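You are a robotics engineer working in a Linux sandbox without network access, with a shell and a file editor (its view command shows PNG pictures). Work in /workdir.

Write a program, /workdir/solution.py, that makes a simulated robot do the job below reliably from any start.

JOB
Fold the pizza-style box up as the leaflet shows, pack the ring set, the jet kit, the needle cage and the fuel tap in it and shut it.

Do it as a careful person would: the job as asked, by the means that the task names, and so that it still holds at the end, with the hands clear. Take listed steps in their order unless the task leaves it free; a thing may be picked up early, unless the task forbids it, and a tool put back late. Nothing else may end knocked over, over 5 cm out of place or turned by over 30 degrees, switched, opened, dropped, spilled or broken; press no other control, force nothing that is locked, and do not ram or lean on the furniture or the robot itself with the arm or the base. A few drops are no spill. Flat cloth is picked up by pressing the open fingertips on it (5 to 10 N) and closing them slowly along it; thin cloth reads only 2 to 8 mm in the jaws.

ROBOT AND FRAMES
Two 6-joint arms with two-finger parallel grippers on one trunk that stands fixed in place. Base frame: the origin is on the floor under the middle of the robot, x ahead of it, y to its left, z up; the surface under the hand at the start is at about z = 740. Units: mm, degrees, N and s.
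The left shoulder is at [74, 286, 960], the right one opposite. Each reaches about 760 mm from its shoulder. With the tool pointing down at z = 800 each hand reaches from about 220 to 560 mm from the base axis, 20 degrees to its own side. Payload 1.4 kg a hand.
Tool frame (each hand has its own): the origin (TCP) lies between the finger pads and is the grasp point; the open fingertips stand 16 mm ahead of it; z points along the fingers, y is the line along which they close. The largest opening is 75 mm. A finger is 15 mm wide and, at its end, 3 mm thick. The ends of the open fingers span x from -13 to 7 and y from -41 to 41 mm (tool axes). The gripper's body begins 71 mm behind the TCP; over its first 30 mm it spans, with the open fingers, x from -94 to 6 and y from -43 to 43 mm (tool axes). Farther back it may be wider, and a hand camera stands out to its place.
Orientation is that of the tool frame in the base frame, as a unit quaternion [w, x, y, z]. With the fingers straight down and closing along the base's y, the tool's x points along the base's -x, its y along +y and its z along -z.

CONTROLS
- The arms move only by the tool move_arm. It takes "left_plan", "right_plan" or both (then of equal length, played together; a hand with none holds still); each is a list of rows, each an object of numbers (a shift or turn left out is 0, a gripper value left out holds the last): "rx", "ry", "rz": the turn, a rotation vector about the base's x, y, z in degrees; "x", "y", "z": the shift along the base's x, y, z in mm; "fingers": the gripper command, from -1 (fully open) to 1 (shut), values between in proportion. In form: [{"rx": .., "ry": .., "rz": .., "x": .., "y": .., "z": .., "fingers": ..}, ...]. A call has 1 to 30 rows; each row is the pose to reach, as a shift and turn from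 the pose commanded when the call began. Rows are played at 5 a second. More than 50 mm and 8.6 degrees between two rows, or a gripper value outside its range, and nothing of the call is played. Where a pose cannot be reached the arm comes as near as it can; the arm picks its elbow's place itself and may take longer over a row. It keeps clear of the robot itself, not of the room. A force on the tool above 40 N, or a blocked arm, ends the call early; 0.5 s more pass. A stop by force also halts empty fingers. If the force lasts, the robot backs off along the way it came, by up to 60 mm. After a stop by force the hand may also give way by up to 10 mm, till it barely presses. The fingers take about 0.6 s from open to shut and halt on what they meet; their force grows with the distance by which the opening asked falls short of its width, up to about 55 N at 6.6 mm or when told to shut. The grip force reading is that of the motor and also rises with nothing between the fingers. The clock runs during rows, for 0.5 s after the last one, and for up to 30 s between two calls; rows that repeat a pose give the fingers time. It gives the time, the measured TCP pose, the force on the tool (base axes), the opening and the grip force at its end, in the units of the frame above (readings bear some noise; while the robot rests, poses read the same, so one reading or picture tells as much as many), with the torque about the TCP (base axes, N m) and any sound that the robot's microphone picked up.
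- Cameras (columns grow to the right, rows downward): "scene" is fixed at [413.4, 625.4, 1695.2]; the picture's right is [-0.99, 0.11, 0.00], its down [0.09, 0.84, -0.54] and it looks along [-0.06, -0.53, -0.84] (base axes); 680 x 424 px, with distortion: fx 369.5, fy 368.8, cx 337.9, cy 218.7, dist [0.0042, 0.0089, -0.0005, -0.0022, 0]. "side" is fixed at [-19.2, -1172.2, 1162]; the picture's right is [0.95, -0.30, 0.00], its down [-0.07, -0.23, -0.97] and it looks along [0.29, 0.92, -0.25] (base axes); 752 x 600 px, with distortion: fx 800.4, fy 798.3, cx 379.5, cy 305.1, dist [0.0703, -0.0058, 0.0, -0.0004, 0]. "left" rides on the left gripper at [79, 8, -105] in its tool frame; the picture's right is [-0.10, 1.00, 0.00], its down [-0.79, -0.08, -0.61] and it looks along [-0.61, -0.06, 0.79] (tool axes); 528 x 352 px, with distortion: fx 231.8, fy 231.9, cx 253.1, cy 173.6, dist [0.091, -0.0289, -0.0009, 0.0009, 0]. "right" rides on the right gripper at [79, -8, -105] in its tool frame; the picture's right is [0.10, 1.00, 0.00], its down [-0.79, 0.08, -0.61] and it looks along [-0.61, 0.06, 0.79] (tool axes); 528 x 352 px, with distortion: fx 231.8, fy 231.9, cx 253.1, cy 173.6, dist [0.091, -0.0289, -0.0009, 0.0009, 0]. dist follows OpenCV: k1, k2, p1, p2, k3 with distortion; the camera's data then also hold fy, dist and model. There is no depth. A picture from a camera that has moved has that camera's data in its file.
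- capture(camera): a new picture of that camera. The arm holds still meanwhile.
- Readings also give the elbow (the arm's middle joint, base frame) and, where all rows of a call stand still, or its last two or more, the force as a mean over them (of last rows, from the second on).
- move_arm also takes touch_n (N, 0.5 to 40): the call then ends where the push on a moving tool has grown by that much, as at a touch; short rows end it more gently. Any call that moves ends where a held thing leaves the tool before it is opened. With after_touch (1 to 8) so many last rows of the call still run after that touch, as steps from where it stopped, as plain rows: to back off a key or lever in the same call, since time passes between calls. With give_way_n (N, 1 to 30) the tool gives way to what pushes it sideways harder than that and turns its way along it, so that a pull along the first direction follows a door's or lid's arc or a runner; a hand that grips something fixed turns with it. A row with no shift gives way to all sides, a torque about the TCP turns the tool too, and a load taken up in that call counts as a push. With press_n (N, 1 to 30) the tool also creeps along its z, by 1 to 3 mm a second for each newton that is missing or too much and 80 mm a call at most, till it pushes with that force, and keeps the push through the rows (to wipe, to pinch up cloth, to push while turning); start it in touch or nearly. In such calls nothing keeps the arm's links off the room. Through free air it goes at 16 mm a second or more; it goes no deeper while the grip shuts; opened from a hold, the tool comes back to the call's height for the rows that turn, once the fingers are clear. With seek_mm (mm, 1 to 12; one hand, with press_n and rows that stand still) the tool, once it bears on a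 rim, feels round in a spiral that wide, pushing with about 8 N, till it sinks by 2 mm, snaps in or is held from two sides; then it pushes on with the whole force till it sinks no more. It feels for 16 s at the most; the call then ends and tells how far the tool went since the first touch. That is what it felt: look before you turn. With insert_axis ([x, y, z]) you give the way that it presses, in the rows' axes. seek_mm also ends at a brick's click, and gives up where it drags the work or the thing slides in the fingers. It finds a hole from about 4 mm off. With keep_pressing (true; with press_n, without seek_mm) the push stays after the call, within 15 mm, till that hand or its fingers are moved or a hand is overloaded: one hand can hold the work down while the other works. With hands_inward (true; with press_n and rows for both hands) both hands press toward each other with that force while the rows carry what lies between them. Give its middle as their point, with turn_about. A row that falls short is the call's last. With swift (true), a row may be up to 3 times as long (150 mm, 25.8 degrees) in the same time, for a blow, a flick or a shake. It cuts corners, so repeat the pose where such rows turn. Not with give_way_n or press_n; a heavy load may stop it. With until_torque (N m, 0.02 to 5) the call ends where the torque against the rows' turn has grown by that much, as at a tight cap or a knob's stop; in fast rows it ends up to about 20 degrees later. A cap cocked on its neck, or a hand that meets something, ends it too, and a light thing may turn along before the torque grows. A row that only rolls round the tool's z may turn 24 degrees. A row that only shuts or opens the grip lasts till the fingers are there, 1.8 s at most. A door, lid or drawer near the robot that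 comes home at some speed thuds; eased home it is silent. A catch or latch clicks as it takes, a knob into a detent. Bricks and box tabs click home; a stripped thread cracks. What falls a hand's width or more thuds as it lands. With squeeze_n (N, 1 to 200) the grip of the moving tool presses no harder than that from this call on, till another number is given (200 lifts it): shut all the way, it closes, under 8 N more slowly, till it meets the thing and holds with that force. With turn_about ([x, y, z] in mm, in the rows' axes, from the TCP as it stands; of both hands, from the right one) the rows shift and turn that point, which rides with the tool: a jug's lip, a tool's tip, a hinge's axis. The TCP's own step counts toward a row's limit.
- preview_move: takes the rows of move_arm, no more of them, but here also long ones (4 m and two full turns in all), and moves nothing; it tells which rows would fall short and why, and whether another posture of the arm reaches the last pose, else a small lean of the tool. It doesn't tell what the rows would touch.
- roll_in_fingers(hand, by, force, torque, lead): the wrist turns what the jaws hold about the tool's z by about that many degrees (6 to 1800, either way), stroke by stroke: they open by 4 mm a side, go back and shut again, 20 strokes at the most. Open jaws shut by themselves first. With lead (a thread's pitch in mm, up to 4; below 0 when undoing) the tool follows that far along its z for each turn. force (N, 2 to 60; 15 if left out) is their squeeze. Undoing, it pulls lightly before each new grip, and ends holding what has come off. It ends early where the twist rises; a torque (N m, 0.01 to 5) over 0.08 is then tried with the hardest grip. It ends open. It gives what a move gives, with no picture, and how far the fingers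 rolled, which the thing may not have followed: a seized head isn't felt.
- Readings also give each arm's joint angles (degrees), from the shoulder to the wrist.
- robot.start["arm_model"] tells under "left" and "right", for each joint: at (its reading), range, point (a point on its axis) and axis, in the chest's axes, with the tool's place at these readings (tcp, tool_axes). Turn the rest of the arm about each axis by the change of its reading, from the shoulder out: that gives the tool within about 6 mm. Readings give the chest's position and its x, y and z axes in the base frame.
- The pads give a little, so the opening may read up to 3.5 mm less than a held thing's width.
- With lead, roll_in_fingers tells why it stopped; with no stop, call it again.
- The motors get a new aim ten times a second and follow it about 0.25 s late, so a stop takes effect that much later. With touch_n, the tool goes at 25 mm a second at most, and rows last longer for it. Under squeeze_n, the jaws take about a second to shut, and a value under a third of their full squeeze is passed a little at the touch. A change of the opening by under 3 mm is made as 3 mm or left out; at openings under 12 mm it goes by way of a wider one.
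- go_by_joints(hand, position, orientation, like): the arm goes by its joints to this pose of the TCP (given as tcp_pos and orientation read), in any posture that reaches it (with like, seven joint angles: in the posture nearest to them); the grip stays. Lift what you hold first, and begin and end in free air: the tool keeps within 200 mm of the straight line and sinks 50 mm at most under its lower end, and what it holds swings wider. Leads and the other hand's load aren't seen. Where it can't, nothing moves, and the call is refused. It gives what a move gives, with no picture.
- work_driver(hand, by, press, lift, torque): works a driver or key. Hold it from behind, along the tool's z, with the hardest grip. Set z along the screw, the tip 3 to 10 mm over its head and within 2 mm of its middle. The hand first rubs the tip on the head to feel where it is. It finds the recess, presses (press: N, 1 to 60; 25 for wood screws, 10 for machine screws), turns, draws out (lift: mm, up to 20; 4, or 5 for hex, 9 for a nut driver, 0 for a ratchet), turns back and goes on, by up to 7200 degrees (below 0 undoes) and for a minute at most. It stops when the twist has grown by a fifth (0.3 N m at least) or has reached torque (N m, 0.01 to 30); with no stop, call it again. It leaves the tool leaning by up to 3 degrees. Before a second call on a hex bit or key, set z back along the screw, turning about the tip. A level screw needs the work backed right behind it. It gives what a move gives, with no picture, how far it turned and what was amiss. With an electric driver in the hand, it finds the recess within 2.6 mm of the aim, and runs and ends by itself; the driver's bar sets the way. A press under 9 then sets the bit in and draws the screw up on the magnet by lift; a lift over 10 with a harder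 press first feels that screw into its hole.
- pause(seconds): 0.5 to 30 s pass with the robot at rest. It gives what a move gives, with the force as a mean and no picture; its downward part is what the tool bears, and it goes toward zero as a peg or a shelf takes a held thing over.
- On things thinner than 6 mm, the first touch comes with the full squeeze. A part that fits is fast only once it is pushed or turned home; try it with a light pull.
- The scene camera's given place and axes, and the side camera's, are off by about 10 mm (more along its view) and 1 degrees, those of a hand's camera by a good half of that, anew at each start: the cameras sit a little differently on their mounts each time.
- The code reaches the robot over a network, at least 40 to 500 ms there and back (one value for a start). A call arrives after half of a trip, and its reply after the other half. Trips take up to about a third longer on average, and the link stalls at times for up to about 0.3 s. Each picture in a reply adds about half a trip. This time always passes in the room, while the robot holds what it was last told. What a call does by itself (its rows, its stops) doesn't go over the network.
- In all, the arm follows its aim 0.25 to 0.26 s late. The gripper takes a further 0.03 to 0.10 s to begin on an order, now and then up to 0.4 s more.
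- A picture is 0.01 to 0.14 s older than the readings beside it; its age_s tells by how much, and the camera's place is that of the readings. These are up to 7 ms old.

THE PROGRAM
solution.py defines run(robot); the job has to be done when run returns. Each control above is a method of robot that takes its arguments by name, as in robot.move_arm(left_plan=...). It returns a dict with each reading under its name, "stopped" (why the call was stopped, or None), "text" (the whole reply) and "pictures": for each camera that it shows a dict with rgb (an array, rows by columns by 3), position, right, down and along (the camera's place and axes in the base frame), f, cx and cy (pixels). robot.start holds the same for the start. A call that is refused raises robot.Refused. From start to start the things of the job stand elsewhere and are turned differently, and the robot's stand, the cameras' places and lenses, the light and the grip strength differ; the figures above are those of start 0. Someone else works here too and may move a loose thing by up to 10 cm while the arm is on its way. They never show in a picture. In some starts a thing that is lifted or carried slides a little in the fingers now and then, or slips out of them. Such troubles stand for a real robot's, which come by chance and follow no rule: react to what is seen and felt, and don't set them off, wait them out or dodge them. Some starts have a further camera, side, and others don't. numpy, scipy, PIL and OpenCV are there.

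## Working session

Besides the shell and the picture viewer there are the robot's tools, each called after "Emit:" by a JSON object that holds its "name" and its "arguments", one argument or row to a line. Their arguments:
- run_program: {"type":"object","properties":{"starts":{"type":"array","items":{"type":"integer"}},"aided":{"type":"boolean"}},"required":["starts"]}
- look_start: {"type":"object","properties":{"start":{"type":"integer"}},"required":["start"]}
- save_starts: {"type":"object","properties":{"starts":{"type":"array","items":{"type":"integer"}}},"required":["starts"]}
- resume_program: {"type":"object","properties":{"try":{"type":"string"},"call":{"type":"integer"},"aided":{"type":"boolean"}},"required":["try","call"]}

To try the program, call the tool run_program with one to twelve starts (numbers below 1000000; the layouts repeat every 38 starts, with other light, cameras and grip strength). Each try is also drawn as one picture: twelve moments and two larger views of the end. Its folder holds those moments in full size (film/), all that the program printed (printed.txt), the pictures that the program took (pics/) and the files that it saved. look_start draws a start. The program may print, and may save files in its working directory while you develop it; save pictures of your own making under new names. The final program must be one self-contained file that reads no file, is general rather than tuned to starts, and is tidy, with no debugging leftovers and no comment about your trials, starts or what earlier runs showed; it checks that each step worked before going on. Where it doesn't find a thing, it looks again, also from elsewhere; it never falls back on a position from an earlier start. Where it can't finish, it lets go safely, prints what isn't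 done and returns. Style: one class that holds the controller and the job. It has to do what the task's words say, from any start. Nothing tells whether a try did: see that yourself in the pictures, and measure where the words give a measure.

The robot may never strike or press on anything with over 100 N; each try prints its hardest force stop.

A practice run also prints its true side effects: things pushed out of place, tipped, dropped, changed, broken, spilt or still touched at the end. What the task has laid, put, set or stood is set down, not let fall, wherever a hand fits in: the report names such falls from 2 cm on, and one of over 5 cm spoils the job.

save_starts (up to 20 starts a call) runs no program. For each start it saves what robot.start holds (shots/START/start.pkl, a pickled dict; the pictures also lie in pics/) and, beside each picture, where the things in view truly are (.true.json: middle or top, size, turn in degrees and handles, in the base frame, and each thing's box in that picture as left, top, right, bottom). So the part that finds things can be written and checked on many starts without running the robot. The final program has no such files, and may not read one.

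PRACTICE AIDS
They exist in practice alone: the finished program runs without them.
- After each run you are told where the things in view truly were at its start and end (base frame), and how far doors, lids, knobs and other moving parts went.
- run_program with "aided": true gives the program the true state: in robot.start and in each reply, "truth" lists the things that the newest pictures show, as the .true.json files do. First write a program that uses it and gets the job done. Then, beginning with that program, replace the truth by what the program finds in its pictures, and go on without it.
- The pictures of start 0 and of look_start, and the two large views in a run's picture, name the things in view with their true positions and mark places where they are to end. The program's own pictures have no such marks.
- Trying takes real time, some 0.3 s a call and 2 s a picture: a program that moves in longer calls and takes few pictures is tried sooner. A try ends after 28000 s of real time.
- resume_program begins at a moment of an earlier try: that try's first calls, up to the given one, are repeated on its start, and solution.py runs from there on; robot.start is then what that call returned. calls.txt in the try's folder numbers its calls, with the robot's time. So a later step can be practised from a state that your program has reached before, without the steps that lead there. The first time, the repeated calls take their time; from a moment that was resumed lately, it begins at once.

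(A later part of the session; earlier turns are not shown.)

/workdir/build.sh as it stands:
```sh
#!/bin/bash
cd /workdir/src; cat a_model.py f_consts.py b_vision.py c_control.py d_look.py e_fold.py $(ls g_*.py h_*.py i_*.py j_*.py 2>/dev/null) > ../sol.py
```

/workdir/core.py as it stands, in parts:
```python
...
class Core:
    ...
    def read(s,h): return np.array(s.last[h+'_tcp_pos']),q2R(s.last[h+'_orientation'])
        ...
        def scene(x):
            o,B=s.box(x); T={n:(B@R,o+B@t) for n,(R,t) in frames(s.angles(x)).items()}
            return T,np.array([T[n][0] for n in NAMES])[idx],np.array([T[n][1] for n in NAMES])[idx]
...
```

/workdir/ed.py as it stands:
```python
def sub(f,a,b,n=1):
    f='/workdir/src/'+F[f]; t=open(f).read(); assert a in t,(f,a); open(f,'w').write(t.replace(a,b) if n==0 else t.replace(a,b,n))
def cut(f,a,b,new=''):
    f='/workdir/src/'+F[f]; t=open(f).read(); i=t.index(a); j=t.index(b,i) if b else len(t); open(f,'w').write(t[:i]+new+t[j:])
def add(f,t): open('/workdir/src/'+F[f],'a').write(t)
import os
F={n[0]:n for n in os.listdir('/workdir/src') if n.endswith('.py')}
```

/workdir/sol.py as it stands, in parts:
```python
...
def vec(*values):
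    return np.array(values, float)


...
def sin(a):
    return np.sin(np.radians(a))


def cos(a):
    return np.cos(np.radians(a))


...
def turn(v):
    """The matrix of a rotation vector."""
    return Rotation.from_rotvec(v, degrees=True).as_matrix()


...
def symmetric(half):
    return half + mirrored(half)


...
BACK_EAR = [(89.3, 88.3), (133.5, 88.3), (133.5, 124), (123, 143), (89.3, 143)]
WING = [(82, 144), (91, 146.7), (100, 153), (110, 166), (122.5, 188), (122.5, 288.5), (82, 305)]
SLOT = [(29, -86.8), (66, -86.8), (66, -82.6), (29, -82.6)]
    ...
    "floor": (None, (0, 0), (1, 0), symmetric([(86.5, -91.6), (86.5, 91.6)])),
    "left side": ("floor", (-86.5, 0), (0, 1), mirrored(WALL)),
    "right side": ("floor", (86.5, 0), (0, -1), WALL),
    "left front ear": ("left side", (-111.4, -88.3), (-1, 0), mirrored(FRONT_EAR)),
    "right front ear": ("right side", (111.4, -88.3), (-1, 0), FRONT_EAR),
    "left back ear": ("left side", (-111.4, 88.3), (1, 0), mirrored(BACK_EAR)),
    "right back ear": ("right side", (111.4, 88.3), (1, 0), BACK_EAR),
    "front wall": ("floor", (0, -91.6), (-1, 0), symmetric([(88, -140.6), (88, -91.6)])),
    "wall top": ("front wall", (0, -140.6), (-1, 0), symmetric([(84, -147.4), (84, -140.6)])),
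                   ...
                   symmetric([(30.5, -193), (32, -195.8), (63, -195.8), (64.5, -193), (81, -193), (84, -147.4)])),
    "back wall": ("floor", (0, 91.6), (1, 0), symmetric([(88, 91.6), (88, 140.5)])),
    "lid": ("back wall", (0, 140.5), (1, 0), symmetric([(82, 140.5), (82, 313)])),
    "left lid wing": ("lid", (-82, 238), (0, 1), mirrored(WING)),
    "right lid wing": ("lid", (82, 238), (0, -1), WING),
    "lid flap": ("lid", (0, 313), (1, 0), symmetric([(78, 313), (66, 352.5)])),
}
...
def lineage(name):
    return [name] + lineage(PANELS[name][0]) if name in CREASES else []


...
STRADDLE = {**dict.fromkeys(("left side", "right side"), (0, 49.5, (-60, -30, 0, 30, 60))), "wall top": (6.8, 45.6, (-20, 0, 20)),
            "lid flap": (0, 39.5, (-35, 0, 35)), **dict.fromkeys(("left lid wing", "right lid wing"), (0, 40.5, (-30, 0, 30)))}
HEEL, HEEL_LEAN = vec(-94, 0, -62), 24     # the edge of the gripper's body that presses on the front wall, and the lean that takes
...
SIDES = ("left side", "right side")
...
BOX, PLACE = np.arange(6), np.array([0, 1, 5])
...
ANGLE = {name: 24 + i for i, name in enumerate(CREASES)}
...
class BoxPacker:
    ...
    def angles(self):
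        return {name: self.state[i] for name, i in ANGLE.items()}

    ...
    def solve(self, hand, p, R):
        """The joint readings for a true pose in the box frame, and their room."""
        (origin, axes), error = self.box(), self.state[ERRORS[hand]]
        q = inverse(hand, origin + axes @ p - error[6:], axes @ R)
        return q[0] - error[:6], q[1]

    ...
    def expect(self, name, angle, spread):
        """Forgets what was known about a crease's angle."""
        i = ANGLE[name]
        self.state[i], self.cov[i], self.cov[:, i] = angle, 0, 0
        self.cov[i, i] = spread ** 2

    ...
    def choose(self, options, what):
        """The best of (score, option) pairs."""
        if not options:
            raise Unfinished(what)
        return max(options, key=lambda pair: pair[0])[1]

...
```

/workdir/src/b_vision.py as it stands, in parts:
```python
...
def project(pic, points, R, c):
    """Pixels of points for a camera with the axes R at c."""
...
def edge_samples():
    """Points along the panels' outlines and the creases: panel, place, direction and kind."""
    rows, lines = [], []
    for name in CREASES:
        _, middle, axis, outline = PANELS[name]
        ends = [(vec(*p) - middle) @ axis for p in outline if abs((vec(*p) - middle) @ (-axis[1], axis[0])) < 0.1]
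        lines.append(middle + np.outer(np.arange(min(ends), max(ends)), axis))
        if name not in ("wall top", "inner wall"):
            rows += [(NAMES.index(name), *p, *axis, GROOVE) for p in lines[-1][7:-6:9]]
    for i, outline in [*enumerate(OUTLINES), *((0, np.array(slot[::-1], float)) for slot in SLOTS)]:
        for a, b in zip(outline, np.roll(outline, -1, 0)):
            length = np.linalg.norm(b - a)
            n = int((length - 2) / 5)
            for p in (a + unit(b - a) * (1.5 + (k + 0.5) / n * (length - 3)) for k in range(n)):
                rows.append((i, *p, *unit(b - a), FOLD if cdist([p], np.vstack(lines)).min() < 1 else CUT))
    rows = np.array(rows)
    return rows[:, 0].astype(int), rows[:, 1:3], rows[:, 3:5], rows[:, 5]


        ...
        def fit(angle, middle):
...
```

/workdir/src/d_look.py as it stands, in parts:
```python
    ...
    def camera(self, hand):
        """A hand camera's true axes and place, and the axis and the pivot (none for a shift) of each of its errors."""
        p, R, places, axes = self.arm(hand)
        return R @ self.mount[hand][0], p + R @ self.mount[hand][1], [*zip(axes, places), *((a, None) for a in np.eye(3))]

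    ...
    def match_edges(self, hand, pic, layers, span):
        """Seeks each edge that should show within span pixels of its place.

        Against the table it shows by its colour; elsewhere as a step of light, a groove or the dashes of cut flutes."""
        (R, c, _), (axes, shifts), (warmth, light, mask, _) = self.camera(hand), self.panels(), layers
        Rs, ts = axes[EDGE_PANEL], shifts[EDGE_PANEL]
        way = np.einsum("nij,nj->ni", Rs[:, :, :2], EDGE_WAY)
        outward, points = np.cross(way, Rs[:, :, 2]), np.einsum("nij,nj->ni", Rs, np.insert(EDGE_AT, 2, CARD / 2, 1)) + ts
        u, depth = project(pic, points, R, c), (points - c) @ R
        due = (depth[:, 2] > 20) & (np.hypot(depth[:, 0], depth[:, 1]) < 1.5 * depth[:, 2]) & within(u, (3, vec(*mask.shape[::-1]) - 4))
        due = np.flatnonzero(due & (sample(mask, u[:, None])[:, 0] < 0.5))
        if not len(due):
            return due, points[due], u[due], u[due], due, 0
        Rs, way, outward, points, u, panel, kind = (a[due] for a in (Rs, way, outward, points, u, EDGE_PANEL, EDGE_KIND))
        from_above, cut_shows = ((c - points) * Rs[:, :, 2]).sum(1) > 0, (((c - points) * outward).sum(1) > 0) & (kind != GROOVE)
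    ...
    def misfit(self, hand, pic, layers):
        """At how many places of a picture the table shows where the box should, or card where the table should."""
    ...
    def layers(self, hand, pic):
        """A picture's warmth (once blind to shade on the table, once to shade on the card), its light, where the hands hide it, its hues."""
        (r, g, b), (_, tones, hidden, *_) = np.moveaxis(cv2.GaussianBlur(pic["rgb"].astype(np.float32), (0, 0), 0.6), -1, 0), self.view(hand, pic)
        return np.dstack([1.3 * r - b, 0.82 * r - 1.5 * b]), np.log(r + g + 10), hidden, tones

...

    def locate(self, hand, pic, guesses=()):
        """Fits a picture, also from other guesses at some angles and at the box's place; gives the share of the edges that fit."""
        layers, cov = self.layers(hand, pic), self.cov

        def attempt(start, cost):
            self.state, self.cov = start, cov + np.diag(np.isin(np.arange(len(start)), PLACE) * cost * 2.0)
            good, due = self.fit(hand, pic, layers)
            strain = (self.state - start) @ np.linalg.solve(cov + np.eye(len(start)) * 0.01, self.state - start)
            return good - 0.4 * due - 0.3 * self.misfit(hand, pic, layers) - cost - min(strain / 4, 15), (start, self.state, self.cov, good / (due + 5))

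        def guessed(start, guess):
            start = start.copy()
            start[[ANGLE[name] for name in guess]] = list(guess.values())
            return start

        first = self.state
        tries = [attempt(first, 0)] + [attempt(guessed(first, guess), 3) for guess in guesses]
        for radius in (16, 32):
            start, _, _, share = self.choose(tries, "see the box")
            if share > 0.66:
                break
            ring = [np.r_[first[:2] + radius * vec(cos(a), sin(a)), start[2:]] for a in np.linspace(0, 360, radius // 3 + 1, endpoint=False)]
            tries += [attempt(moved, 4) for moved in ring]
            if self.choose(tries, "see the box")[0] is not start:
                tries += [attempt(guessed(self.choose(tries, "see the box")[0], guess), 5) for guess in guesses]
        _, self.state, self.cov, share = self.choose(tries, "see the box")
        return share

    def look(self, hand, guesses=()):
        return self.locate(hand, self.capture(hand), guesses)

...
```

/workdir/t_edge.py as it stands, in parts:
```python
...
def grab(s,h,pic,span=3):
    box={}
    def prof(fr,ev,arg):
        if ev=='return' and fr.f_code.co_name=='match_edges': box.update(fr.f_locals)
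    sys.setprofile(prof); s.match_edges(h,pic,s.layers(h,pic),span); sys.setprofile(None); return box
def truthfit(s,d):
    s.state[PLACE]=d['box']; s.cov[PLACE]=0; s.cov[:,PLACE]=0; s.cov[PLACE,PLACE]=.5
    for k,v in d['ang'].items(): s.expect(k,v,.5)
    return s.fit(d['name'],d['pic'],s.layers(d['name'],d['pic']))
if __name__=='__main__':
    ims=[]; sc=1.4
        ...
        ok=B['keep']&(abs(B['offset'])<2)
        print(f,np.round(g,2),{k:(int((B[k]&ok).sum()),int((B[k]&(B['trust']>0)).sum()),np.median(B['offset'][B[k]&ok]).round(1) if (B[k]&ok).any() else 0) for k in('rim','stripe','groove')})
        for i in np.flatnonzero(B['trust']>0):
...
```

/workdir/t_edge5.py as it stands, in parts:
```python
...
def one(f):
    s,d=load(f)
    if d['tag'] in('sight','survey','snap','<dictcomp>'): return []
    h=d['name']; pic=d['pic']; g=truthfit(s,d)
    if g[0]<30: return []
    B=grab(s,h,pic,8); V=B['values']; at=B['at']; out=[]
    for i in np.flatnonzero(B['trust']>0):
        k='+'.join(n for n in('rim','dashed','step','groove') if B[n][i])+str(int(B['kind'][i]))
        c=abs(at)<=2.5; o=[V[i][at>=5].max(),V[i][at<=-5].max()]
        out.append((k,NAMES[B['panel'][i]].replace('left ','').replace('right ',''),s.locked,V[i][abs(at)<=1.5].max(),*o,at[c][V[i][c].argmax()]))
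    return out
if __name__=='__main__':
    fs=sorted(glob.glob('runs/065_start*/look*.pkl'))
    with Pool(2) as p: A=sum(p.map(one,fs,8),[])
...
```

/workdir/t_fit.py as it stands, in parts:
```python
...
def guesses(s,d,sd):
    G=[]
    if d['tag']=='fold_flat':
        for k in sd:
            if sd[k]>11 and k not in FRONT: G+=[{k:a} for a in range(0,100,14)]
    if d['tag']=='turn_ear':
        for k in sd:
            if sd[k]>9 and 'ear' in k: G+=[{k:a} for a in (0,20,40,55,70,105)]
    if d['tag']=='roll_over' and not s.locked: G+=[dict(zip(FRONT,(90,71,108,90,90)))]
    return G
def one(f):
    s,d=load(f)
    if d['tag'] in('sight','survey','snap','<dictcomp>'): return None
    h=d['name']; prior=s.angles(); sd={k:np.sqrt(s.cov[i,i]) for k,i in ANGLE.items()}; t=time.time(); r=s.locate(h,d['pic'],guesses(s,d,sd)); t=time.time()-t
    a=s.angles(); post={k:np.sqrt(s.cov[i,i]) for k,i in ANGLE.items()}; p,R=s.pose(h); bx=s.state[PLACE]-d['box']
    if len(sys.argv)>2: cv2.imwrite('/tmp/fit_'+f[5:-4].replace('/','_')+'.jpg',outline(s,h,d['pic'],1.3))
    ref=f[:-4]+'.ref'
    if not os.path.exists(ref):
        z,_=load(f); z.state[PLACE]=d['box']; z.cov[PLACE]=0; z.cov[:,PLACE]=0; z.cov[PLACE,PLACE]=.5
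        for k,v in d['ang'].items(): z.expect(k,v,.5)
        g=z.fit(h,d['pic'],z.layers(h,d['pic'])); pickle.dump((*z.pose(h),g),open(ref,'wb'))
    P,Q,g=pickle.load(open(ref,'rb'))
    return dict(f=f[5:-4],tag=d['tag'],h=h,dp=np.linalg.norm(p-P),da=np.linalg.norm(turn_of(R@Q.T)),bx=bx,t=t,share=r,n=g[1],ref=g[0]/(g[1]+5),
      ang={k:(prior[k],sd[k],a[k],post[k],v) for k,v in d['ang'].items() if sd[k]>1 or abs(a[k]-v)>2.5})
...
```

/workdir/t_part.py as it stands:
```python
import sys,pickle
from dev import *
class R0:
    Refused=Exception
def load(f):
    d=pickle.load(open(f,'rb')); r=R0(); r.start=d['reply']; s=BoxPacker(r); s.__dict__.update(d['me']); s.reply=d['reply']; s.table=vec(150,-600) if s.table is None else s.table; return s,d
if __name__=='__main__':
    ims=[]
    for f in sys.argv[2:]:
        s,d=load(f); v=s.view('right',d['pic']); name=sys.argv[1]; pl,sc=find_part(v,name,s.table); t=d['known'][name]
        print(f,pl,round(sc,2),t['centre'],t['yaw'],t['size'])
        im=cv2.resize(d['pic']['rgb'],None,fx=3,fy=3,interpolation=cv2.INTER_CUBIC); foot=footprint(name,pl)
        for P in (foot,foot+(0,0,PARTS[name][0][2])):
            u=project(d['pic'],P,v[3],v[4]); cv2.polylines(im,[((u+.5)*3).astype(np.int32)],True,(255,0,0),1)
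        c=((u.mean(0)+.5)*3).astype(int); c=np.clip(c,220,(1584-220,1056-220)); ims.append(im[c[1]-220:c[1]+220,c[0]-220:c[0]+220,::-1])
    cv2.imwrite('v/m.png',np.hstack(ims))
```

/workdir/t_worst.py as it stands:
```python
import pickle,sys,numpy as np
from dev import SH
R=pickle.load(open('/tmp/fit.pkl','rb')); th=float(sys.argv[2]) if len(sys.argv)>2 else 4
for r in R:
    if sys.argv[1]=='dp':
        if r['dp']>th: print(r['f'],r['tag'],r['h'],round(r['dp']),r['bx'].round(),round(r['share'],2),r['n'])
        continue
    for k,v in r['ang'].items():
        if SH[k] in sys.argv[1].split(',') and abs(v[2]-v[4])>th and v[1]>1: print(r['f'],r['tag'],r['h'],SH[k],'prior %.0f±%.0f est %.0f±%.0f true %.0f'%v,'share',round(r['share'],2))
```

View /workdir/v/m.png

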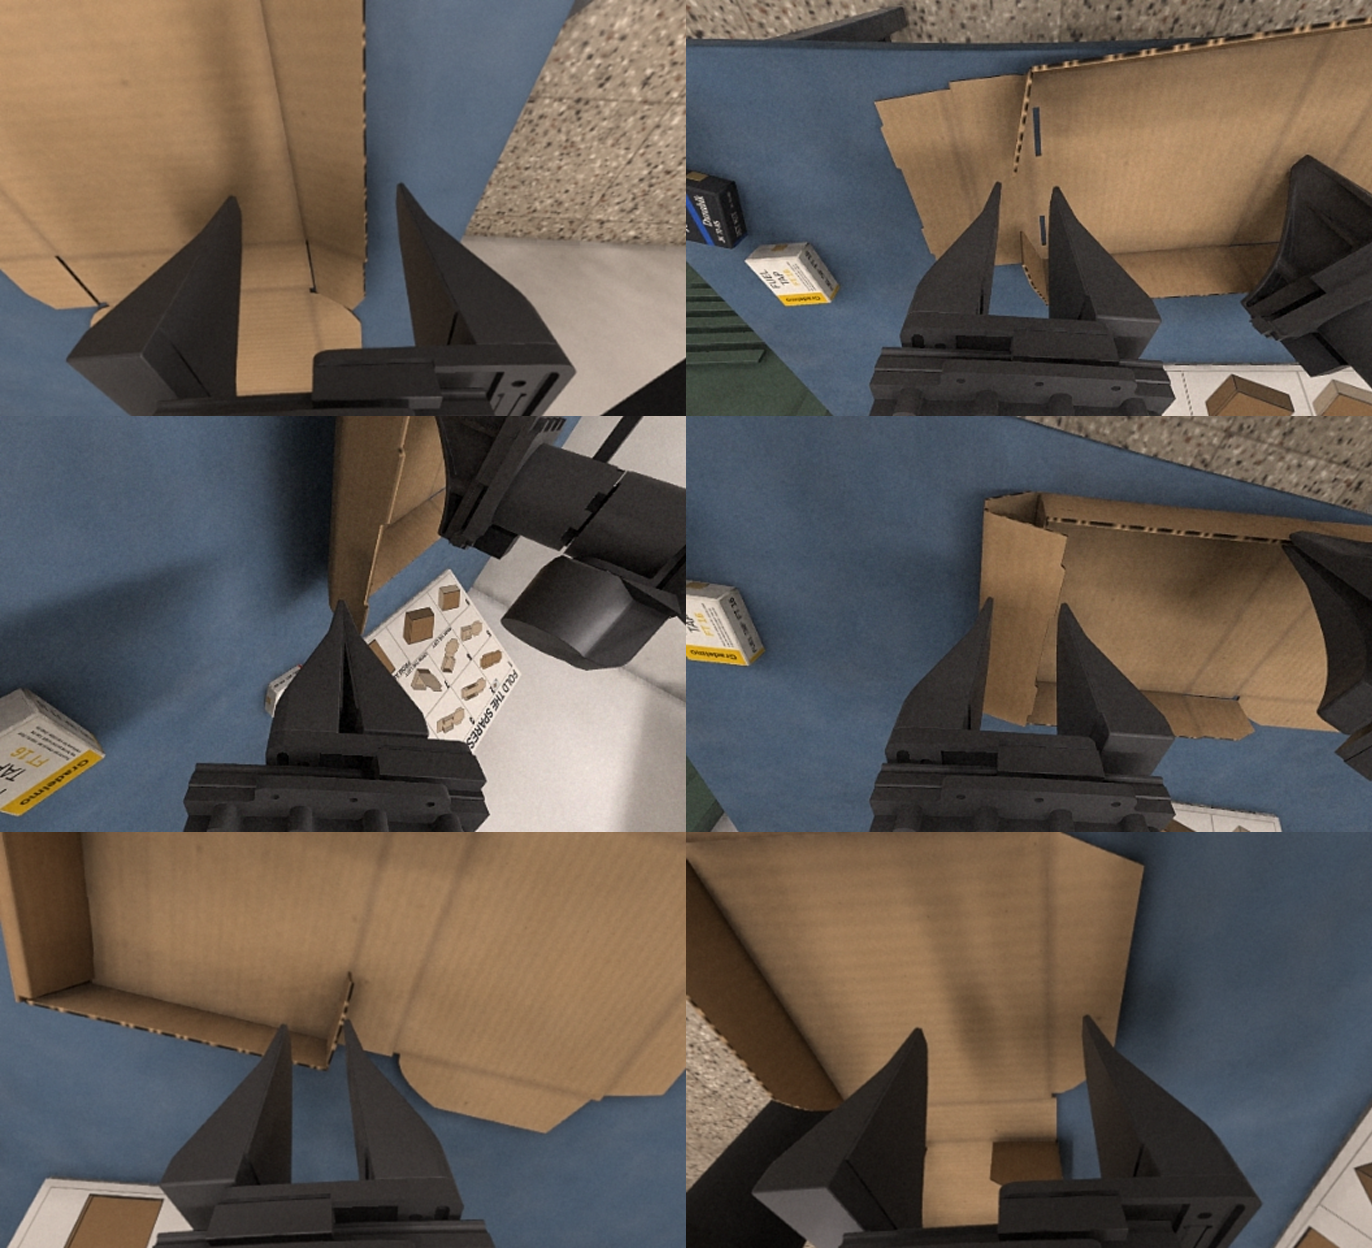

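```bash
cd /workdir && sed -i "s/'stripe'/'dashed'/g; s/sc=1.4/sc=1.25/; s/im\[:440/im[:400/" t_edge.py && python3 t_edge.py t 065_start0/look318 065_start2/look086 065_start2/look106 065_start5/look064 065_start5/look301 065_start8/look352 | cut -c1-40; python3 - <<'E'
from t_part import *
for f in '065_start0/look318 065_start2/look086 065_start2/look106 065_start5/look064 065_start5/look301 065_start8/look352'.split():
    s,d=load('runs/'+f+'.pkl'); print(f,s.state[PLACE]-d['box'],np.sqrt(np.diag(s.cov))[PLACE])
E
```

```text
065_start0/look318 [51.3 96.1] {'rim': (
065_start2/look086 [43.2 69.8] {'rim': (
065_start2/look106 [60.4 97.9] {'rim': (
065_start5/look064 [53.6 77.4] {'rim': (
065_start5/look301 [ 53.8 107. ] {'rim':
065_start8/look352 [ 70.4 109.6] {'rim':
065_start0/look318 [11.1  5.  -4.4] [5.  5.  1.6]
065_start2/look086 [23.9  3.9  1.6] [5.  5.  1.6]
065_start2/look106 [18.9 -0.1  0.7] [5.  5.  1.6]
065_start5/look064 [33.1 -5.7  0.7] [5.  5.  1.6]
065_start5/look301 [19.   4.2 -4.3] [5.  5.  1.6]
065_start8/look352 [ 0.  -0.  -0.4] [5.  5.  1.6]
```

View /workdir/v/m.png

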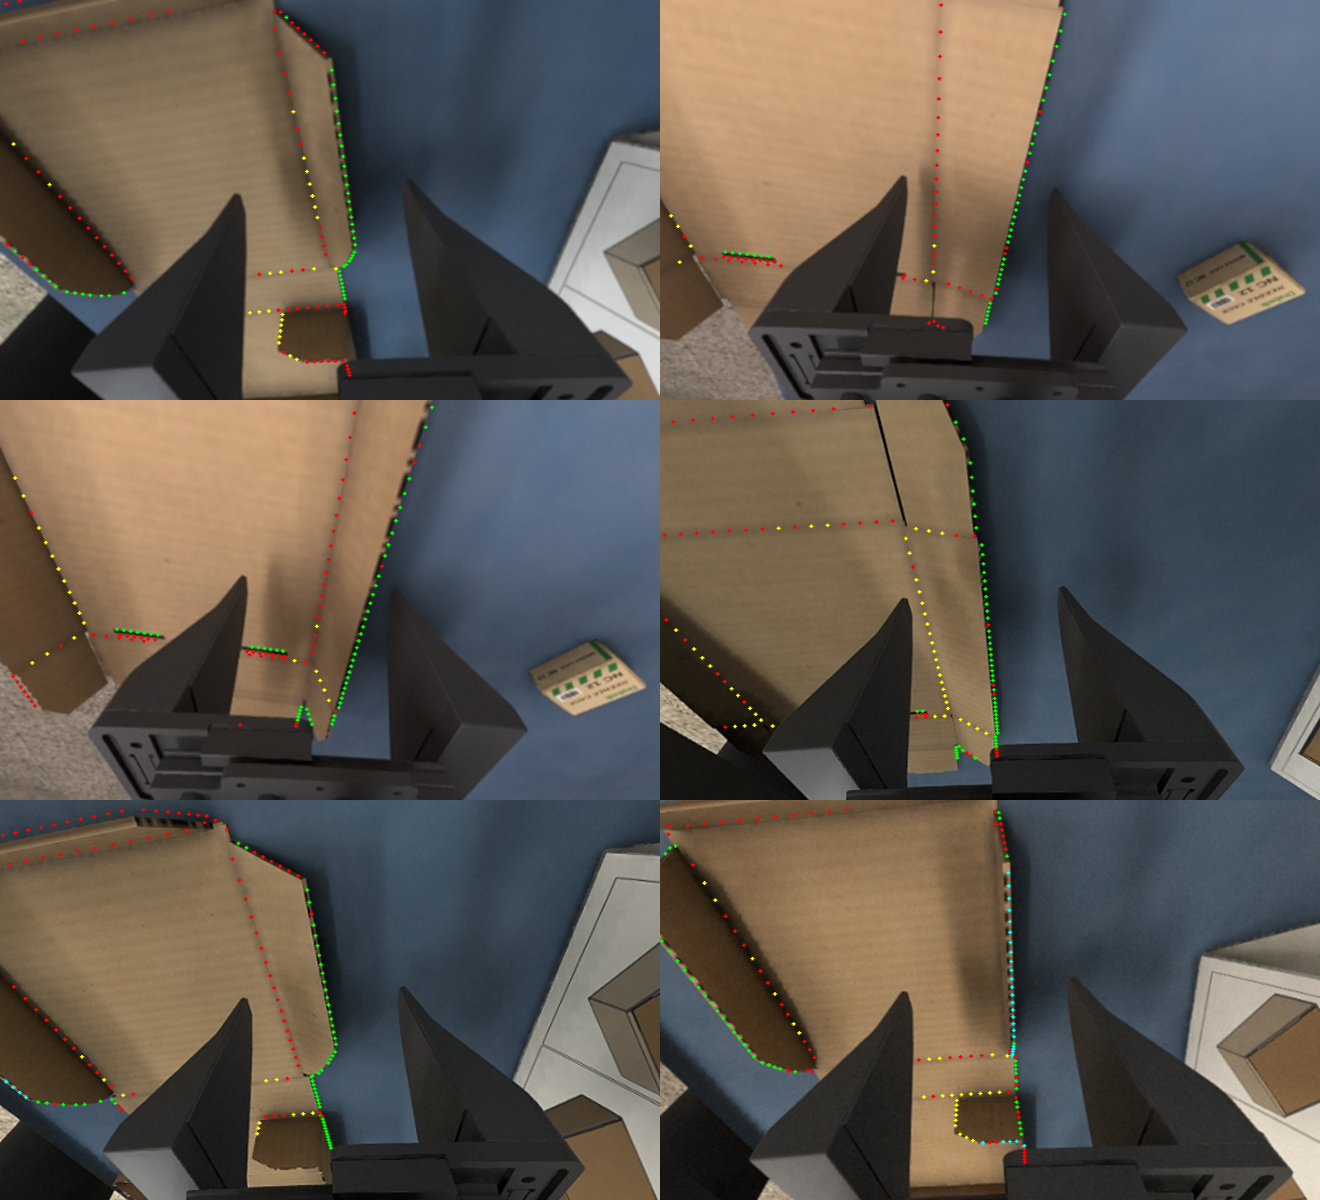

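```bash
cd /workdir && cat > t_cal.py <<'E'
import glob,collections
from t_edge import *
from multiprocessing import Pool
K=['side','front ear','back ear','front wall','wall top','inner wall','back wall','lid','lid wing','lid flap']
def kind(n): return n.replace('left ','').replace('right ','')
def fr(angles,x):
    axes,shifts=[np.eye(3)],[np.zeros(3)]
    for name in CREASES:
        ax=vec(*PANELS[name][2],0); R=turn(ax*angles[name]); k=K.index(kind(name))
        c=vec(*PANELS[name][1],CARD/2+x[2*k+1])+np.cross(UP,ax)*x[2*k]; i=NAMES.index(PANELS[name][0])
        axes.append(axes[i]@R); shifts.append(shifts[i]+axes[i]@(c-R@c))
    return np.array(axes),np.array(shifts)
def one(f):
    s,d=load(f); N=2*len(K)
    if d['tag'] in('sight','survey','snap','<dictcomp>'): return np.zeros((N,N)),np.zeros(N)
    h=d['name']; pic=d['pic']; g=truthfit(s,d)
    if g[0]<45 or abs(d['ang'].get('left side',0))<0: return np.zeros((N,N)),np.zeros(N)
    ang={**s.angles(),**d['ang']}; B=grab(s,h,pic,6); panel,local,found,normal,trust,_=s.match_edges(h,pic,s.layers(h,pic),6)
    trust=trust*((B['rim']|B['dashed'])&(B['kind']==CUT))[B['keep']]*np.array([all(n in d['ang'] for n in lineage(NAMES[p])) for p in panel])
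    R,c,_=s.camera(h); o,A=s.box()
    def res(z):
        ax,sh=fr(ang,z[:N]); P=(np.einsum('nij,nj->ni',ax[panel],local)+sh[panel])@A.T+o
        return ((project(pic,P,turn(z[N:N+3])@R,c+z[N+3:])-found)*normal).sum(1)
    z=np.zeros(N+6); r=res(z); J=np.array([(res(e*.1)-r)*10 for e in np.eye(N+6)]).T
    w=trust/(1+(r/2.5)**2); H=J.T@(J*w[:,None]); b=J.T@(w*r); H[N:,N:]+=np.eye(6)*.05; S=H[:N,N:]@np.linalg.inv(H[N:,N:])
    return H[:N,:N]-S@H[N:,:N],b[:N]-S@b[N:]
if __name__=='__main__':
    fs=sorted(glob.glob('runs/065_start*/look*.pkl'))
    with Pool(2) as p: A=p.map(one,fs,8)
    for sel in (A[::2],A[1::2],A):
        H=sum(a[0] for a in sel)+np.eye(2*len(K))*3; b=sum(a[1] for a in sel); x=-np.linalg.solve(H,b); sd=np.sqrt(np.diag(np.linalg.inv(H)))
        print(*['%s %.1f %.1f (%.2f %.2f);'%(k,*x[2*i:2*i+2],*sd[2*i:2*i+2]) for i,k in enumerate(K)])
E
OMP_NUM_THREADS=1 python3 t_cal.py; python3 -c "
import json,glob
for t in json.load(open(glob.glob('/workdir/shots/0/pics/*scene.true.json')[0]))['things']:
    if 'pizza' in t['name']: print({k:v for k,v in t.items() if k not in('box','picture_box')})
" | cut -c1-330
```

```text
side -0.1 0.1 (0.08 0.08); front ear -0.3 -0.5 (0.36 0.39); back ear -0.6 0.1 (0.35 0.33); front wall -0.2 0.4 (0.38 0.40); wall top 0.4 -0.3 (0.53 0.49); inner wall -0.6 1.1 (0.30 0.41); back wall -0.1 0.3 (0.56 0.55); lid 0.0 0.1 (0.57 0.57); lid wing -0.7 0.6 (0.25 0.15); lid flap -1.0 -0.9 (0.38 0.33);
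side -0.0 0.1 (0.08 0.08); front ear -0.9 -0.3 (0.32 0.39); back ear -0.4 -0.2 (0.38 0.38); front wall -0.3 0.4 (0.39 0.40); wall top 0.9 -0.8 (0.48 0.48); inner wall -0.8 0.0 (0.32 0.43); back wall 0.0 0.0 (0.56 0.56); lid 0.0 0.0 (0.57 0.57); lid wing -0.7 0.3 (0.25 0.17); lid flap -1.0 -1.1 (0.38 0.35);
side -0.1 0.1 (0.06 0.06); front ear -0.7 -0.3 (0.29 0.34); back ear -0.6 0.0 (0.30 0.29); front wall -0.5 0.7 (0.31 0.34); wall top 1.2 -0.9 (0.46 0.44); inner wall -1.0 0.9 (0.25 0.36); back wall -0.1 0.3 (0.55 0.54); lid 0.1 0.1 (0.57 0.57); lid wing -0.8 0.5 (0.19 0.12); lid flap -1.0 -1.0 (0.33 0.29);
{'name': 'pizza-style box', 'centre': [382.0, 156.0, 741.0], 'size': [173.0, 183.0, 3.0], 'yaw': 14.0, 'tilt': 0, 'foot_top_z': [740.0, 743.0]}
{'name': 'pizza-style box inside', 'top': [382.0, 158.0, 743.0], 'size': [146.0, 146.0], 'yaw': 14.0}
{'name': 'pizza-style box left front ear', 'centre': [303.0, 15.0, 741.0], 'handles': [[318.0, -5.0, 741.0]], 'moves': 'turns', 'axis': [-0.97, -0.24, 0.0], 'pivot': [295.0, 43.0, 741.0], 'now': -0.0, 'shut_open': [90.0, 0.0]}
{'name': 'pizza-style box left side', 'centre': [274.0, 129.0, 741.0], 'moves': 'turns', 'axis': [-0.24, 0.97, 0.0], 'pivot': [298.0, 135.0, 741.0], 'now': 0.0, 'shut_open': [90.0, 0.0]}
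{'name': 'pizza-style box front wall', 'centre': [410.0, 43.0, 741.0], 'moves': 'turns', 'axis': [-0.97, -0.24, 0.0], 'pivot': [404.0, 67.0, 741.0], 'now': -0.0, 'shut_open': [90.0, 0.0]}
{'name': 'pizza-style box wall top', 'centre': [417.0, 16.0, 741.0], 'moves': 'turns', 'axis': [-0.97, -0.24, 0.0], 'pivot': [416.0, 20.0, 741.0], 'now': -0.0, 'shut_open': [90.0, 0.0]}
{'name': 'pizza-style box inner wall', 'centre': [424.0, -10.0, 741.0], 'handles': [[428.0, -26.0, 741.0]], 'moves': 'turns', 'axis': [-0.97, -0.24, 0.0], 'pivot': [418.0, 13.0, 741.0], 'now': 0.0, 'shut_open': [90.0, 0.0]}
{'name': 'pizza-style box left back ear', 'centre': [246.0, 241.0, 741.0], 'handles': [[250.0, 264.0, 741.0]], 'moves': 'turns', 'axis': [0.97, 0.24, 0.0], 'pivot': [252.0, 214.0, 741.0], 'now': 0.0, 'shut_open': [90.0, 0.0]}
{'name': 'pizza-style box back wall', 'centre': [354.0, 269.0, 741.0], 'moves': 'turns', 'axis': [0.97, 0.24, 0.0], 'pivot': [360.0, 245.0, 741.0], 'now': -0.0, 'shut_open': [90.0, 0.0]}
{'name': 'pizza-style box right front ear', 'centre': [518.0, 69.0, 741.0], 'handles': [[520.0, 46.0, 741.0]], 'moves': 'turns', 'axis': [-0.97, -0.24, 0.0], 'pivot': [512.0, 98.0, 741.0], 'now': -0.0, 'shut_open': [90.0, 0.0]}
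{'name': 'pizza-style box right side', 'centre': [490.0, 183.0, 741.0], 'moves': 'turns', 'axis': [0.24, -0.97, 0.0], 'pivot': [466.0, 177.0, 741.0], 'now': 0.0, 'shut_open': [90.0, 0.0]}
{'name': 'pizza-style box left lid wing', 'centre': [228.0, 355.0, 741.0], 'handles': [[211.0, 362.0, 741.0]], 'moves': 'turns', 'axis': [-0.24, 0.97, 0.0], 'pivot': [247.0, 356.0, 741.0], 'now': 0.0, 'shut_open': [90.0, 0.0]}
```

```bash
cd /workdir && python3 - <<'E'
from ed import *
sub('a','''symmetric([(82, 140.5), (82, 313)])''','''symmetric([(81.5, 140.5), (81.5, 311.5)])''')
sub('a','''("lid", (-82, 238)''','''("lid", (-81.5, 238)''')
sub('a','''("lid", (82, 238)''','''("lid", (81.5, 238)''')
sub('a','''("lid", (0, 313), (1, 0), symmetric([(78, 313), (66, 352.5)]))''','''("lid", (0, 311.5), (1, 0), symmetric([(78.5, 311.5), (66, 352.5)]))''')
sub('a','''WING = [(82, 144), (91, 146.7), (100, 153), (110, 166), (122.5, 188), (122.5, 288.5), (82, 305)]''','''WING = [(81.5, 144), (91, 146.7), (100, 153), (110, 166), (122.5, 188), (122.5, 288.5), (81.5, 305)]''')
sub('f','''"lid flap": (0, 39.5, (-35, 0, 35))''','''"lid flap": (0, 41, (-35, 0, 35))''')
sub('f','''(0, 40.5, (-30, 0, 30))''','''(0, 41, (-30, 0, 30))''')
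cut('d','    def locate(self','    def look(self','''    def locate(self, hand, pic, guesses=()):
        """Fits a picture, also from other guesses at some angles and at the box's place; gives the share of the edges that fit."""
        layers, first, cov = self.layers(hand, pic), self.state, self.cov
        loose = cov + np.diag(np.r_[144, 144, 0, 0, 0, 6, np.zeros(len(first) - 6)])

        def attempt(start, spread, spans, cost):
            self.state, self.cov = start, spread
            good, due = self.fit(hand, pic, layers, spans)
            strain = np.log1p(((self.state - first) ** 2 / (np.diag(cov) + 0.2))[np.r_[PLACE, 24:len(first)]] / 2).sum()
            return good - 0.4 * due - 0.3 * self.misfit(hand, pic, layers) - cost - strain, (self.state, self.cov, good / (due + 5))

        def guessed(guess, shift):
            start, scale, named = first.copy(), np.ones(len(first)), [ANGLE[name] for name in guess]
            start[:2] += shift
            start[named], scale[named] = list(guess.values()), np.minimum(5 / np.sqrt(np.diag(cov)[named]), 1)
            return attempt(start, loose * np.outer(scale, scale), (26, 13, 6), 0)

        tries, rough = [attempt(first, cov, (18, 11, 7, 4, 3), 0)], []
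        for enough, starts in ((0.7 + bool(guesses), [(guess, 0) for guess in ({}, *guesses)]),
                               (0.55, [({}, 24 * vec(cos(a), sin(a))) for a in range(0, 360, 60)]),
                               (0.4, [({}, 50 * vec(cos(a), sin(a))) for a in range(0, 360, 36)])):
            if self.choose(tries, "see the box")[2] < enough:
                rough = sorted((guessed(*start) for start in starts), key=lambda pair: -pair[0])
                tries += [attempt(state, loose, (7, 4, 3), 2) for _, (state, *_) in rough[:2]]
        self.state, self.cov, share = self.choose(tries, "see the box")
        return share

''')
sub('d','''        tries, rough = [attempt(first, cov, (18, 11, 7, 4, 3), 0)], []''','''        tries = [attempt(first, cov, (18, 11, 7, 4, 3), 0)]''')
import re
t=open('t_fit.py').read()
t=t.replace("for a in (0,20,40,55,70,105)","for a in range(0,110,13)").replace("range(0,100,14)","range(0,100,13)")
t=t.replace("h=d['name']; prior=s.angles();","h=d['name']; fixup(s,d); prior=s.angles();")
t=t.replace("def one(f):","""def fixup(s,d):
    if d['tag']=='raise_lid': s.expect('lid flap',64,8)
    if d['tag']=='raise_front':
        for k in SIDES: s.expect(k,72,5)
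    if d['tag']=='fork_stroke':
        for k,v in d['ang'].items():
            if abs(s.angles()[k]-v)>8 and s.cov[ANGLE[k],ANGLE[k]]<2: s.expect(k,v+3,6)
def one(f):""")
open('t_fit.py','w').write(t)
E
./build.sh; rm runs/065*/*.ref; time OMP_NUM_THREADS=1 python3 t_fit.py '065_start*/look*' | grep -v False;  python3 t_worst.py LS,RS,LW,RW,LBE,RBE,BW 5 | cut -c5-; python3 t_worst.py dp 7 | cut -c5-60
```

```text
492 t 0.37 dp [  0.7   2.7   4.3 100.1] ref [35.4 47.9 53.7 66.3] share [17.5 50.5 56.6 68.8]
fold_flat FL True 18 bias 0.7 err [1.4 2.1 2.6] prior [-8.3  0.2  3.9] sd [1.2 2.4] n>4 0
fold_flat IW True 12 bias -5.1 err [5.1 9.  9.3] prior [-12.   -4.9   0.1] sd [7.3 8.3] n>4 7
fold_flat S True 79 bias 0.5 err [ 0.7  5.6 30.4] prior [-11.4   2.1  28.1] sd [1.4 9.1] n>4 11
fold_flat W True 49 bias 0.2 err [1.5 4.5 8. ] prior [-18.    2.3  57.5] sd [1.3 7.1] n>4 6
fold_flat WT True 12 bias 3.5 err [3.5 6.9 7.6] prior [1.7 3.5 6.1] sd [6.3 7. ] n>4 5
fork_stroke FE True 10 bias 1.0 err [1.1 3.  3. ] prior [3. 3. 3.] sd [5.9 6. ] n>4 0
fork_stroke FW True 4 bias 0.8 err [0.8 1.3 1.4] prior [3. 3. 3.] sd [1.2 1.7] n>4 0
fork_stroke IW True 4 bias -1.7 err [1.7 2.4 2.7] prior [3. 3. 3.] sd [4.2 4.2] n>4 0
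fork_stroke WT True 4 bias -1.2 err [1.2 1.5 1.6] prior [3. 3. 3.] sd [4.4 4.4] n>4 0
raise_front FW True 6 bias -0.8 err [0.8 1.4 1.9] prior [3.5 4.1 4.9] sd [2.6 4.6] n>4 0
raise_front IW True 6 bias -1.4 err [2.3 4.6 4.9] prior [-0.3  0.4  1.9] sd [ 5.9 10.8] n>4 2
raise_front S True 12 bias 1.5 err [1.5 2.1 2.7] prior [0.2 1.2 2.7] sd [4.2 5. ] n>4 0
raise_front WT True 6 bias 1.9 err [1.9 2.3 2.4] prior [1.7 2.5 2.8] sd [5.5 5.8] n>4 0
raise_lid FL True 6 bias 1.2 err [1.2 1.6 1.7] prior [-1.2 -0.4  0.5] sd [1.4 1.7] n>4 0
roll_over FE True 26 bias 0.4 err [ 0.5  9.8 19.8] prior [-17.5  -9.6   5.6] sd [12. 12.] n>4 7
roll_over FW True 13 bias -1.4 err [1.4 3.3 7.7] prior [-36.8   1.2  12. ] sd [1.4 2.6] n>4 1
roll_over IW True 13 bias 5.1 err [ 6.  11.8 28. ] prior [-39.2   0.8  15.2] sd [7.2 8.3] n>4 9
roll_over S True 16 bias -1.1 err [1.1 1.7 2.3] prior [-2.  -2.   3.5] sd [0.5 2. ] n>4 0
roll_over WT True 13 bias 2.8 err [ 6.  10.5 24.8] prior [-54.5 -23.8  10. ] sd [8.3 9.1] n>4 9
shut BW True 5 bias 0.8 err [0.8 1.3 1.5] prior [0.7 0.7 0.8] sd [2.9 3. ] n>4 0
shut FL True 6 bias -0.5 err [ 0.6  7.5 14.2] prior [-0.8 -0.5 14.2] sd [5. 5.] n>4 1
shut LID True 6 bias -1.2 err [ 1.6 28.4 54.9] prior [-0.8 -0.6 55.2] sd [3.  3.7] n>4 1
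slide S True 31 bias 0.8 err [1.1 2.3 3.6] prior [-1.5 -0.1  0.8] sd [1.  1.9] n>4 0
stand_lid LID True 6 bias 0.6 err [ 0.9 13.8 24.9] prior [-23.7   0.3   2.3] sd [2.7 3. ] n>4 1
turn_ear BE True 16 bias -0.0 err [0.3 0.4 1.3] prior [ 0.9  4.7 18. ] sd [0.9 1.5] n>4 0
turn_ear FE True 12 bias 1.9 err [ 1.9  2.5 18.6] prior [0.3 0.7 1.3] sd [0.8 1.1] n>4 1
turn_ear S True 28 bias -0.0 err [0.6 1.6 8.3] prior [-0.1  0.2  6.8] sd [0.6 0.8] n>4 1
start0/look314 fold_flat left RW prior 23±12 est 17±3 true 23 share 0.45
start0/look322 fold_flat left RW prior 90±12 est 94±1 true 89 share 0.49
start1/look065 fold_flat right RS prior 23±12 est 17±9 true 0 share 0.67
start1/look071 fold_flat right RS prior 23±12 est 22±4 true 16 share 0.64
start1/look075 fold_flat right RS prior 34±12 est 26±7 true 32 share 0.7
start2/look039 fold_flat left LS prior 20±12 est 26±3 true 21 share 0.75
start2/look045 fold_flat left LS prior 31±12 est 37±2 true 32 share 0.79
start2/look086 fold_flat right RS prior 23±12 est 24±6 true 15 share 0.6
start2/look090 fold_flat right RS prior 33±12 est 24±3 true 30 share 0.64
start3/look069 fold_flat right RS prior 23±12 est 20±3 true 9 share 0.65
start3/look079 fold_flat right RS prior 38±12 est 39±2 true 34 share 0.66
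start4/look313 fold_flat left RW prior 40±12 est 26±2 true 32 share 0.57
start5/look070 fold_flat left RS prior 33±12 est 1±5 true 32 share 0.63
start5/look098 fold_flat right LS prior 23±12 est -1±4 true 18 share 0.61
start5/look295 fold_flat left RW prior 67±12 est 1±4 true 9 share 0.59
start8/look158 turn_ear right LS prior 80±6 est 82±0 true 73 share 0.62
start8/look395 carry right BW prior 43±3 est 43±2 true 14 share 0.55
start1/look145 raise_front right 12 [ 1. -9. -2.] 0.65 3
start1/look231 take_wall right 9 [-2.  7. -1.] 0.75 126.
start1/look368 stand_lid right 8 [ 0.  1. -0.] 0.59 69.6
start2/look074 take_wall right 15 [-9.  3. -1.] 0.84 130
start2/look164 raise_front right 9 [ 1. -7. -2.] 0.59 47
start2/look207 take_wall right 10 [-2.  8. -1.] 0.72 118
start2/look282 fold_flat left 10 [-4.  9. -0.] 0.58 88.9
start8/look158 turn_ear right 9 [-11.  -0.  -0.] 0.62 16
start8/look375 stand_lid right 14 [13. 13.  1.] 0.44 98.
start8/look441 shut right 100 [ 13. 100.  -2.] 0.17 145.
real	1m51.975s
user	3m38.409s
sys	0m1.456s
```

```bash
cd /workdir && for n in 0 1 2 3 4 5 8 12 20 30; do grep -E "fold_flat|GO " runs/065_start$n/log.txt | grep -B1 " *GO " | grep -v "^--" | paste - - | sed -E 's/.* (w[0-9]+\/[0-9]+) D[0-9]+ \|([^G]*)GO (.*) style.* from (.*)/\1 \3 \4 \2/' | awk '{$1=$1};1' | cut -c1-60 | awk '{for(i=1;i<=NF;i++) if($i=="to" && $(i-1)<45) print}' ; done | sed -E 's/(left|right) //; s/\[.*//' | sort -k2,2 -k1,1V | awk '{printf "%s | ", $0} NR%4==0{print ""}' | cut -c1-220
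```

```text
w0/38 lid wing 16 to 10 RW=10  | w0/41 lid wing 1 to 0 374 84 -4  | w0/45 lid wing 16 to 10 RW=10  | w1/0 lid wing 17 to 9 RW=9  | 
w3/58 lid wing 22 to 70 LW=134 | w6/9 lid wing 36 to 82 386 80 -4 RW=147  | w7/16 lid wing 40 to 84 375 84 2 RW=155  | w8/1 lid wing 28 to 73 RW=139  | 
w8/3 lid wing 38 to 81 367 81 -2 RW=150  | w12/0 lid wing 44 to 78 LW=154 | w17/0 lid wing 43 to 79 LW=148 | w20/0 lid flap 23 to 74 FL=134 | 
w23/0 lid flap 23 to 66 FL=128 | w24/2 lid wing 23 to 58 373 83 -3 RW=114  | w25/0 lid flap 23 to 64 FL=125 | w25/0 lid wing 29 to 64 RW=123 | 
w26/0 lid flap 21 to 62 FL=122 | w27/0 lid wing 21 to 61 LW=119 | w28/0 lid wing 22 to 58 LW=110 | w30/0 lid flap 21 to 63 FL=117 | 
w30/0 lid flap 22 to 62 FL=118 | w30/0 lid wing 23 to 59 LW=116 | w31/4 lid wing 16 to 40 370 84 0 RW=68  | w33/11 lid wing 21 to 44 LW=77 | 
w34/12 lid wing 23 to 43 390 87 -4 LW=69 | w35/6 lid wing 0 to 29 363 78 -1 RW=45  | w35/8 lid wing 0 to 17 366 81 -3 RW=43  | w36/5 lid wing 0 to 16 373 85 -6 RW=43  | 
w36/9 lid wing 0 to 16 379 86 -3 RW=43  | w36/10 lid wing 0 to 16 369 82 -4 RW=43  | w36/10 lid wing 9 to 31 346 82 -1 RW=58  | w37/0 lid wing 9 to 36 350 77 1 RW=55  | 
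w37/5 lid wing 0 to 23 375 85 -5 RW=44  | w37/15 lid flap 0 to 23 382 85 -4 FL=48 | w37/16 lid flap 0 to 23 385 86 -6 FL=46 | w39/7 lid flap 0 to 21 FL=47 | 
w40/6 lid wing 0 to 22 LW=49 | w40/7 lid flap 0 to 21 FL=50 | w41/6 lid wing 0 to 21 LW=49 | w42/0 lid wing 10 to 38 364 83 -4 RW=63  | 
w42/4 lid wing 0 to 22 LW=52 | w42/6 lid wing 0 to 21 LW=50 | w42/7 lid flap 0 to 22 FL=52 | w43/7 lid flap 0 to 23 384 89 -7 FL=53 | 
w44/7 lid wing 0 to 23 LW=54 | w44/8 lid wing 0 to 23 LW=54 | w2/53 side 34 to 71 LS=135 LFE=-2 LBE=-2 | w3/0 side 0 to 19 398 115 -2 LS=20  | 
w3/10 side 31 to 70 382 -77 6 RS=132  | w3/15 side 36 to 66 LS=127 | w8/1 side 29 to 68 382 -74 5 RS=126  | w13/0 side 0 to 21 394 143 14 LS=21  | 
w15/1 side 27 to 60 349 -58 7 RS=118  | w16/0 side 0 to 18 380 -50 8 LS=18  | w16/0 side 13 to 8 RS=8  | w16/0 side 20 to 14 RS=14  | 
w16/3 side 36 to 67 RS=134 | w16/6 side 38 to 68 LS=135 | w16/7 side 38 to 70 RS=137 RFE=-2 RBE=-2 | w20/0 side 33 to 60 LS=120 | 
w23/0 side 0 to 14 369 -52 11 RS=14  | w24/5 side 38 to 59 LS=118 | w26/0 side 0 to 9 356 -57 11 RS=9  | w28/0 side 34 to 53 LS=104 | 
w33/0 side 0 to 12 300 201 -12 RS=12  | w35/0 side 32 to 48 219 231 -15 RS=97 | w37/0 side 0 to 16 371 -82 6 RS=16  | w38/0 side 32 to 50 LS=100 | 
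w38/4 side 27 to 39 335 -59 6 RS=75  | w41/9 side 24 to 34 322 -66 7 RS=66  | w43/5 side 18 to 32 386 -48 9 LS=63 | w43/7 side 14 to 27 358 -55 9 RS=58  | 
w43/7 side 15 to 30 354 -88 3 RS=60  | w43/9 side 9 to 24 342 -59 10 RS=50  | w43/12 side 8 to 25 348 -64 10 RS=49  | w43/14 side 21 to 36 360 153 13 RS=62 | 
w44/0 side 0 to 21 376 155 14 RS=22 | w44/1 side 25 to 36 327 -66 7 RS=60  | w45/3 side 26 to 32 251 217 -13 RS=62 | w45/5 side 21 to 34 401 145 14 LS=66 | 
w45/14 side 15 to 33 374 -45 11 LS=55 | w46/0 side 0 to 0 379 -79 6  | w46/0 side 0 to 15 371 -88 5 RS=15  | w46/2 side 16 to 32 350 -84 4 RS=52  | 
w46/4 side 12 to 27 280 207 -13 RS=54 | w46/6 side 32 to 38 462 94 -20 LS=78 | w47/9 side 0 to 15 363 -52 9 LS=37 | w48/0 side 14 to 27 356 -54 10 RS=54  | 
w48/3 side 23 to 32 226 227 -15 RS=62 | w48/6 side 22 to 38 LS=80 | w49/7 side 28 to 34 LS=72 | w51/6 side 21 to 32 456 94 -21 LS=67 | 
w52/4 side 0 to 16 452 95 -21 LS=40 | w52/4 side 0 to 17 498 191 9 LS=40 | w52/6 side 0 to 22 387 59 18 LS=51 | w52/8 side 0 to 22 LS=53 | 
w54/0 side 0 to 13 367 -56 10 RS=13  | w54/3 side 19 to 36 LS=77 | w55/6 side 17 to 28 LS=64 | w61/7 side 16 to 21 LS=50 | 
w62/3 side 36 to 36 LS=44  | w44/6 wall top 17 to 32 359 -48 9 WT=2 IW=64 | w45/0 wall top 0 to 19 364 -43 11 IW=19  | w47/11 wall top 0 to 17 361 -55 10 WT=6 IW=43 | 
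w48/11 wall top 0 to 19 364 -57 10 WT=6 IW=43 | w49/6 wall top 0 to 14 390 -77 6 WT=12 IW=38 | w51/5 wall top 16 to 31 WT=8 IW=65 | w51/5 wall top 19 to 35 WT=6 IW=73 | 
w51/7 wall top 0 to 16 WT=12 IW=40 | w52/4 wall top 19 to 33 WT=8 IW=68 | w52/5 wall top 17 to 32 WT=9 IW=66 | w52/6 wall top 0 to 17 WT=12 IW=40 | 
w54/5 wall top 14 to 24 WT=12 IW=53 | 
```

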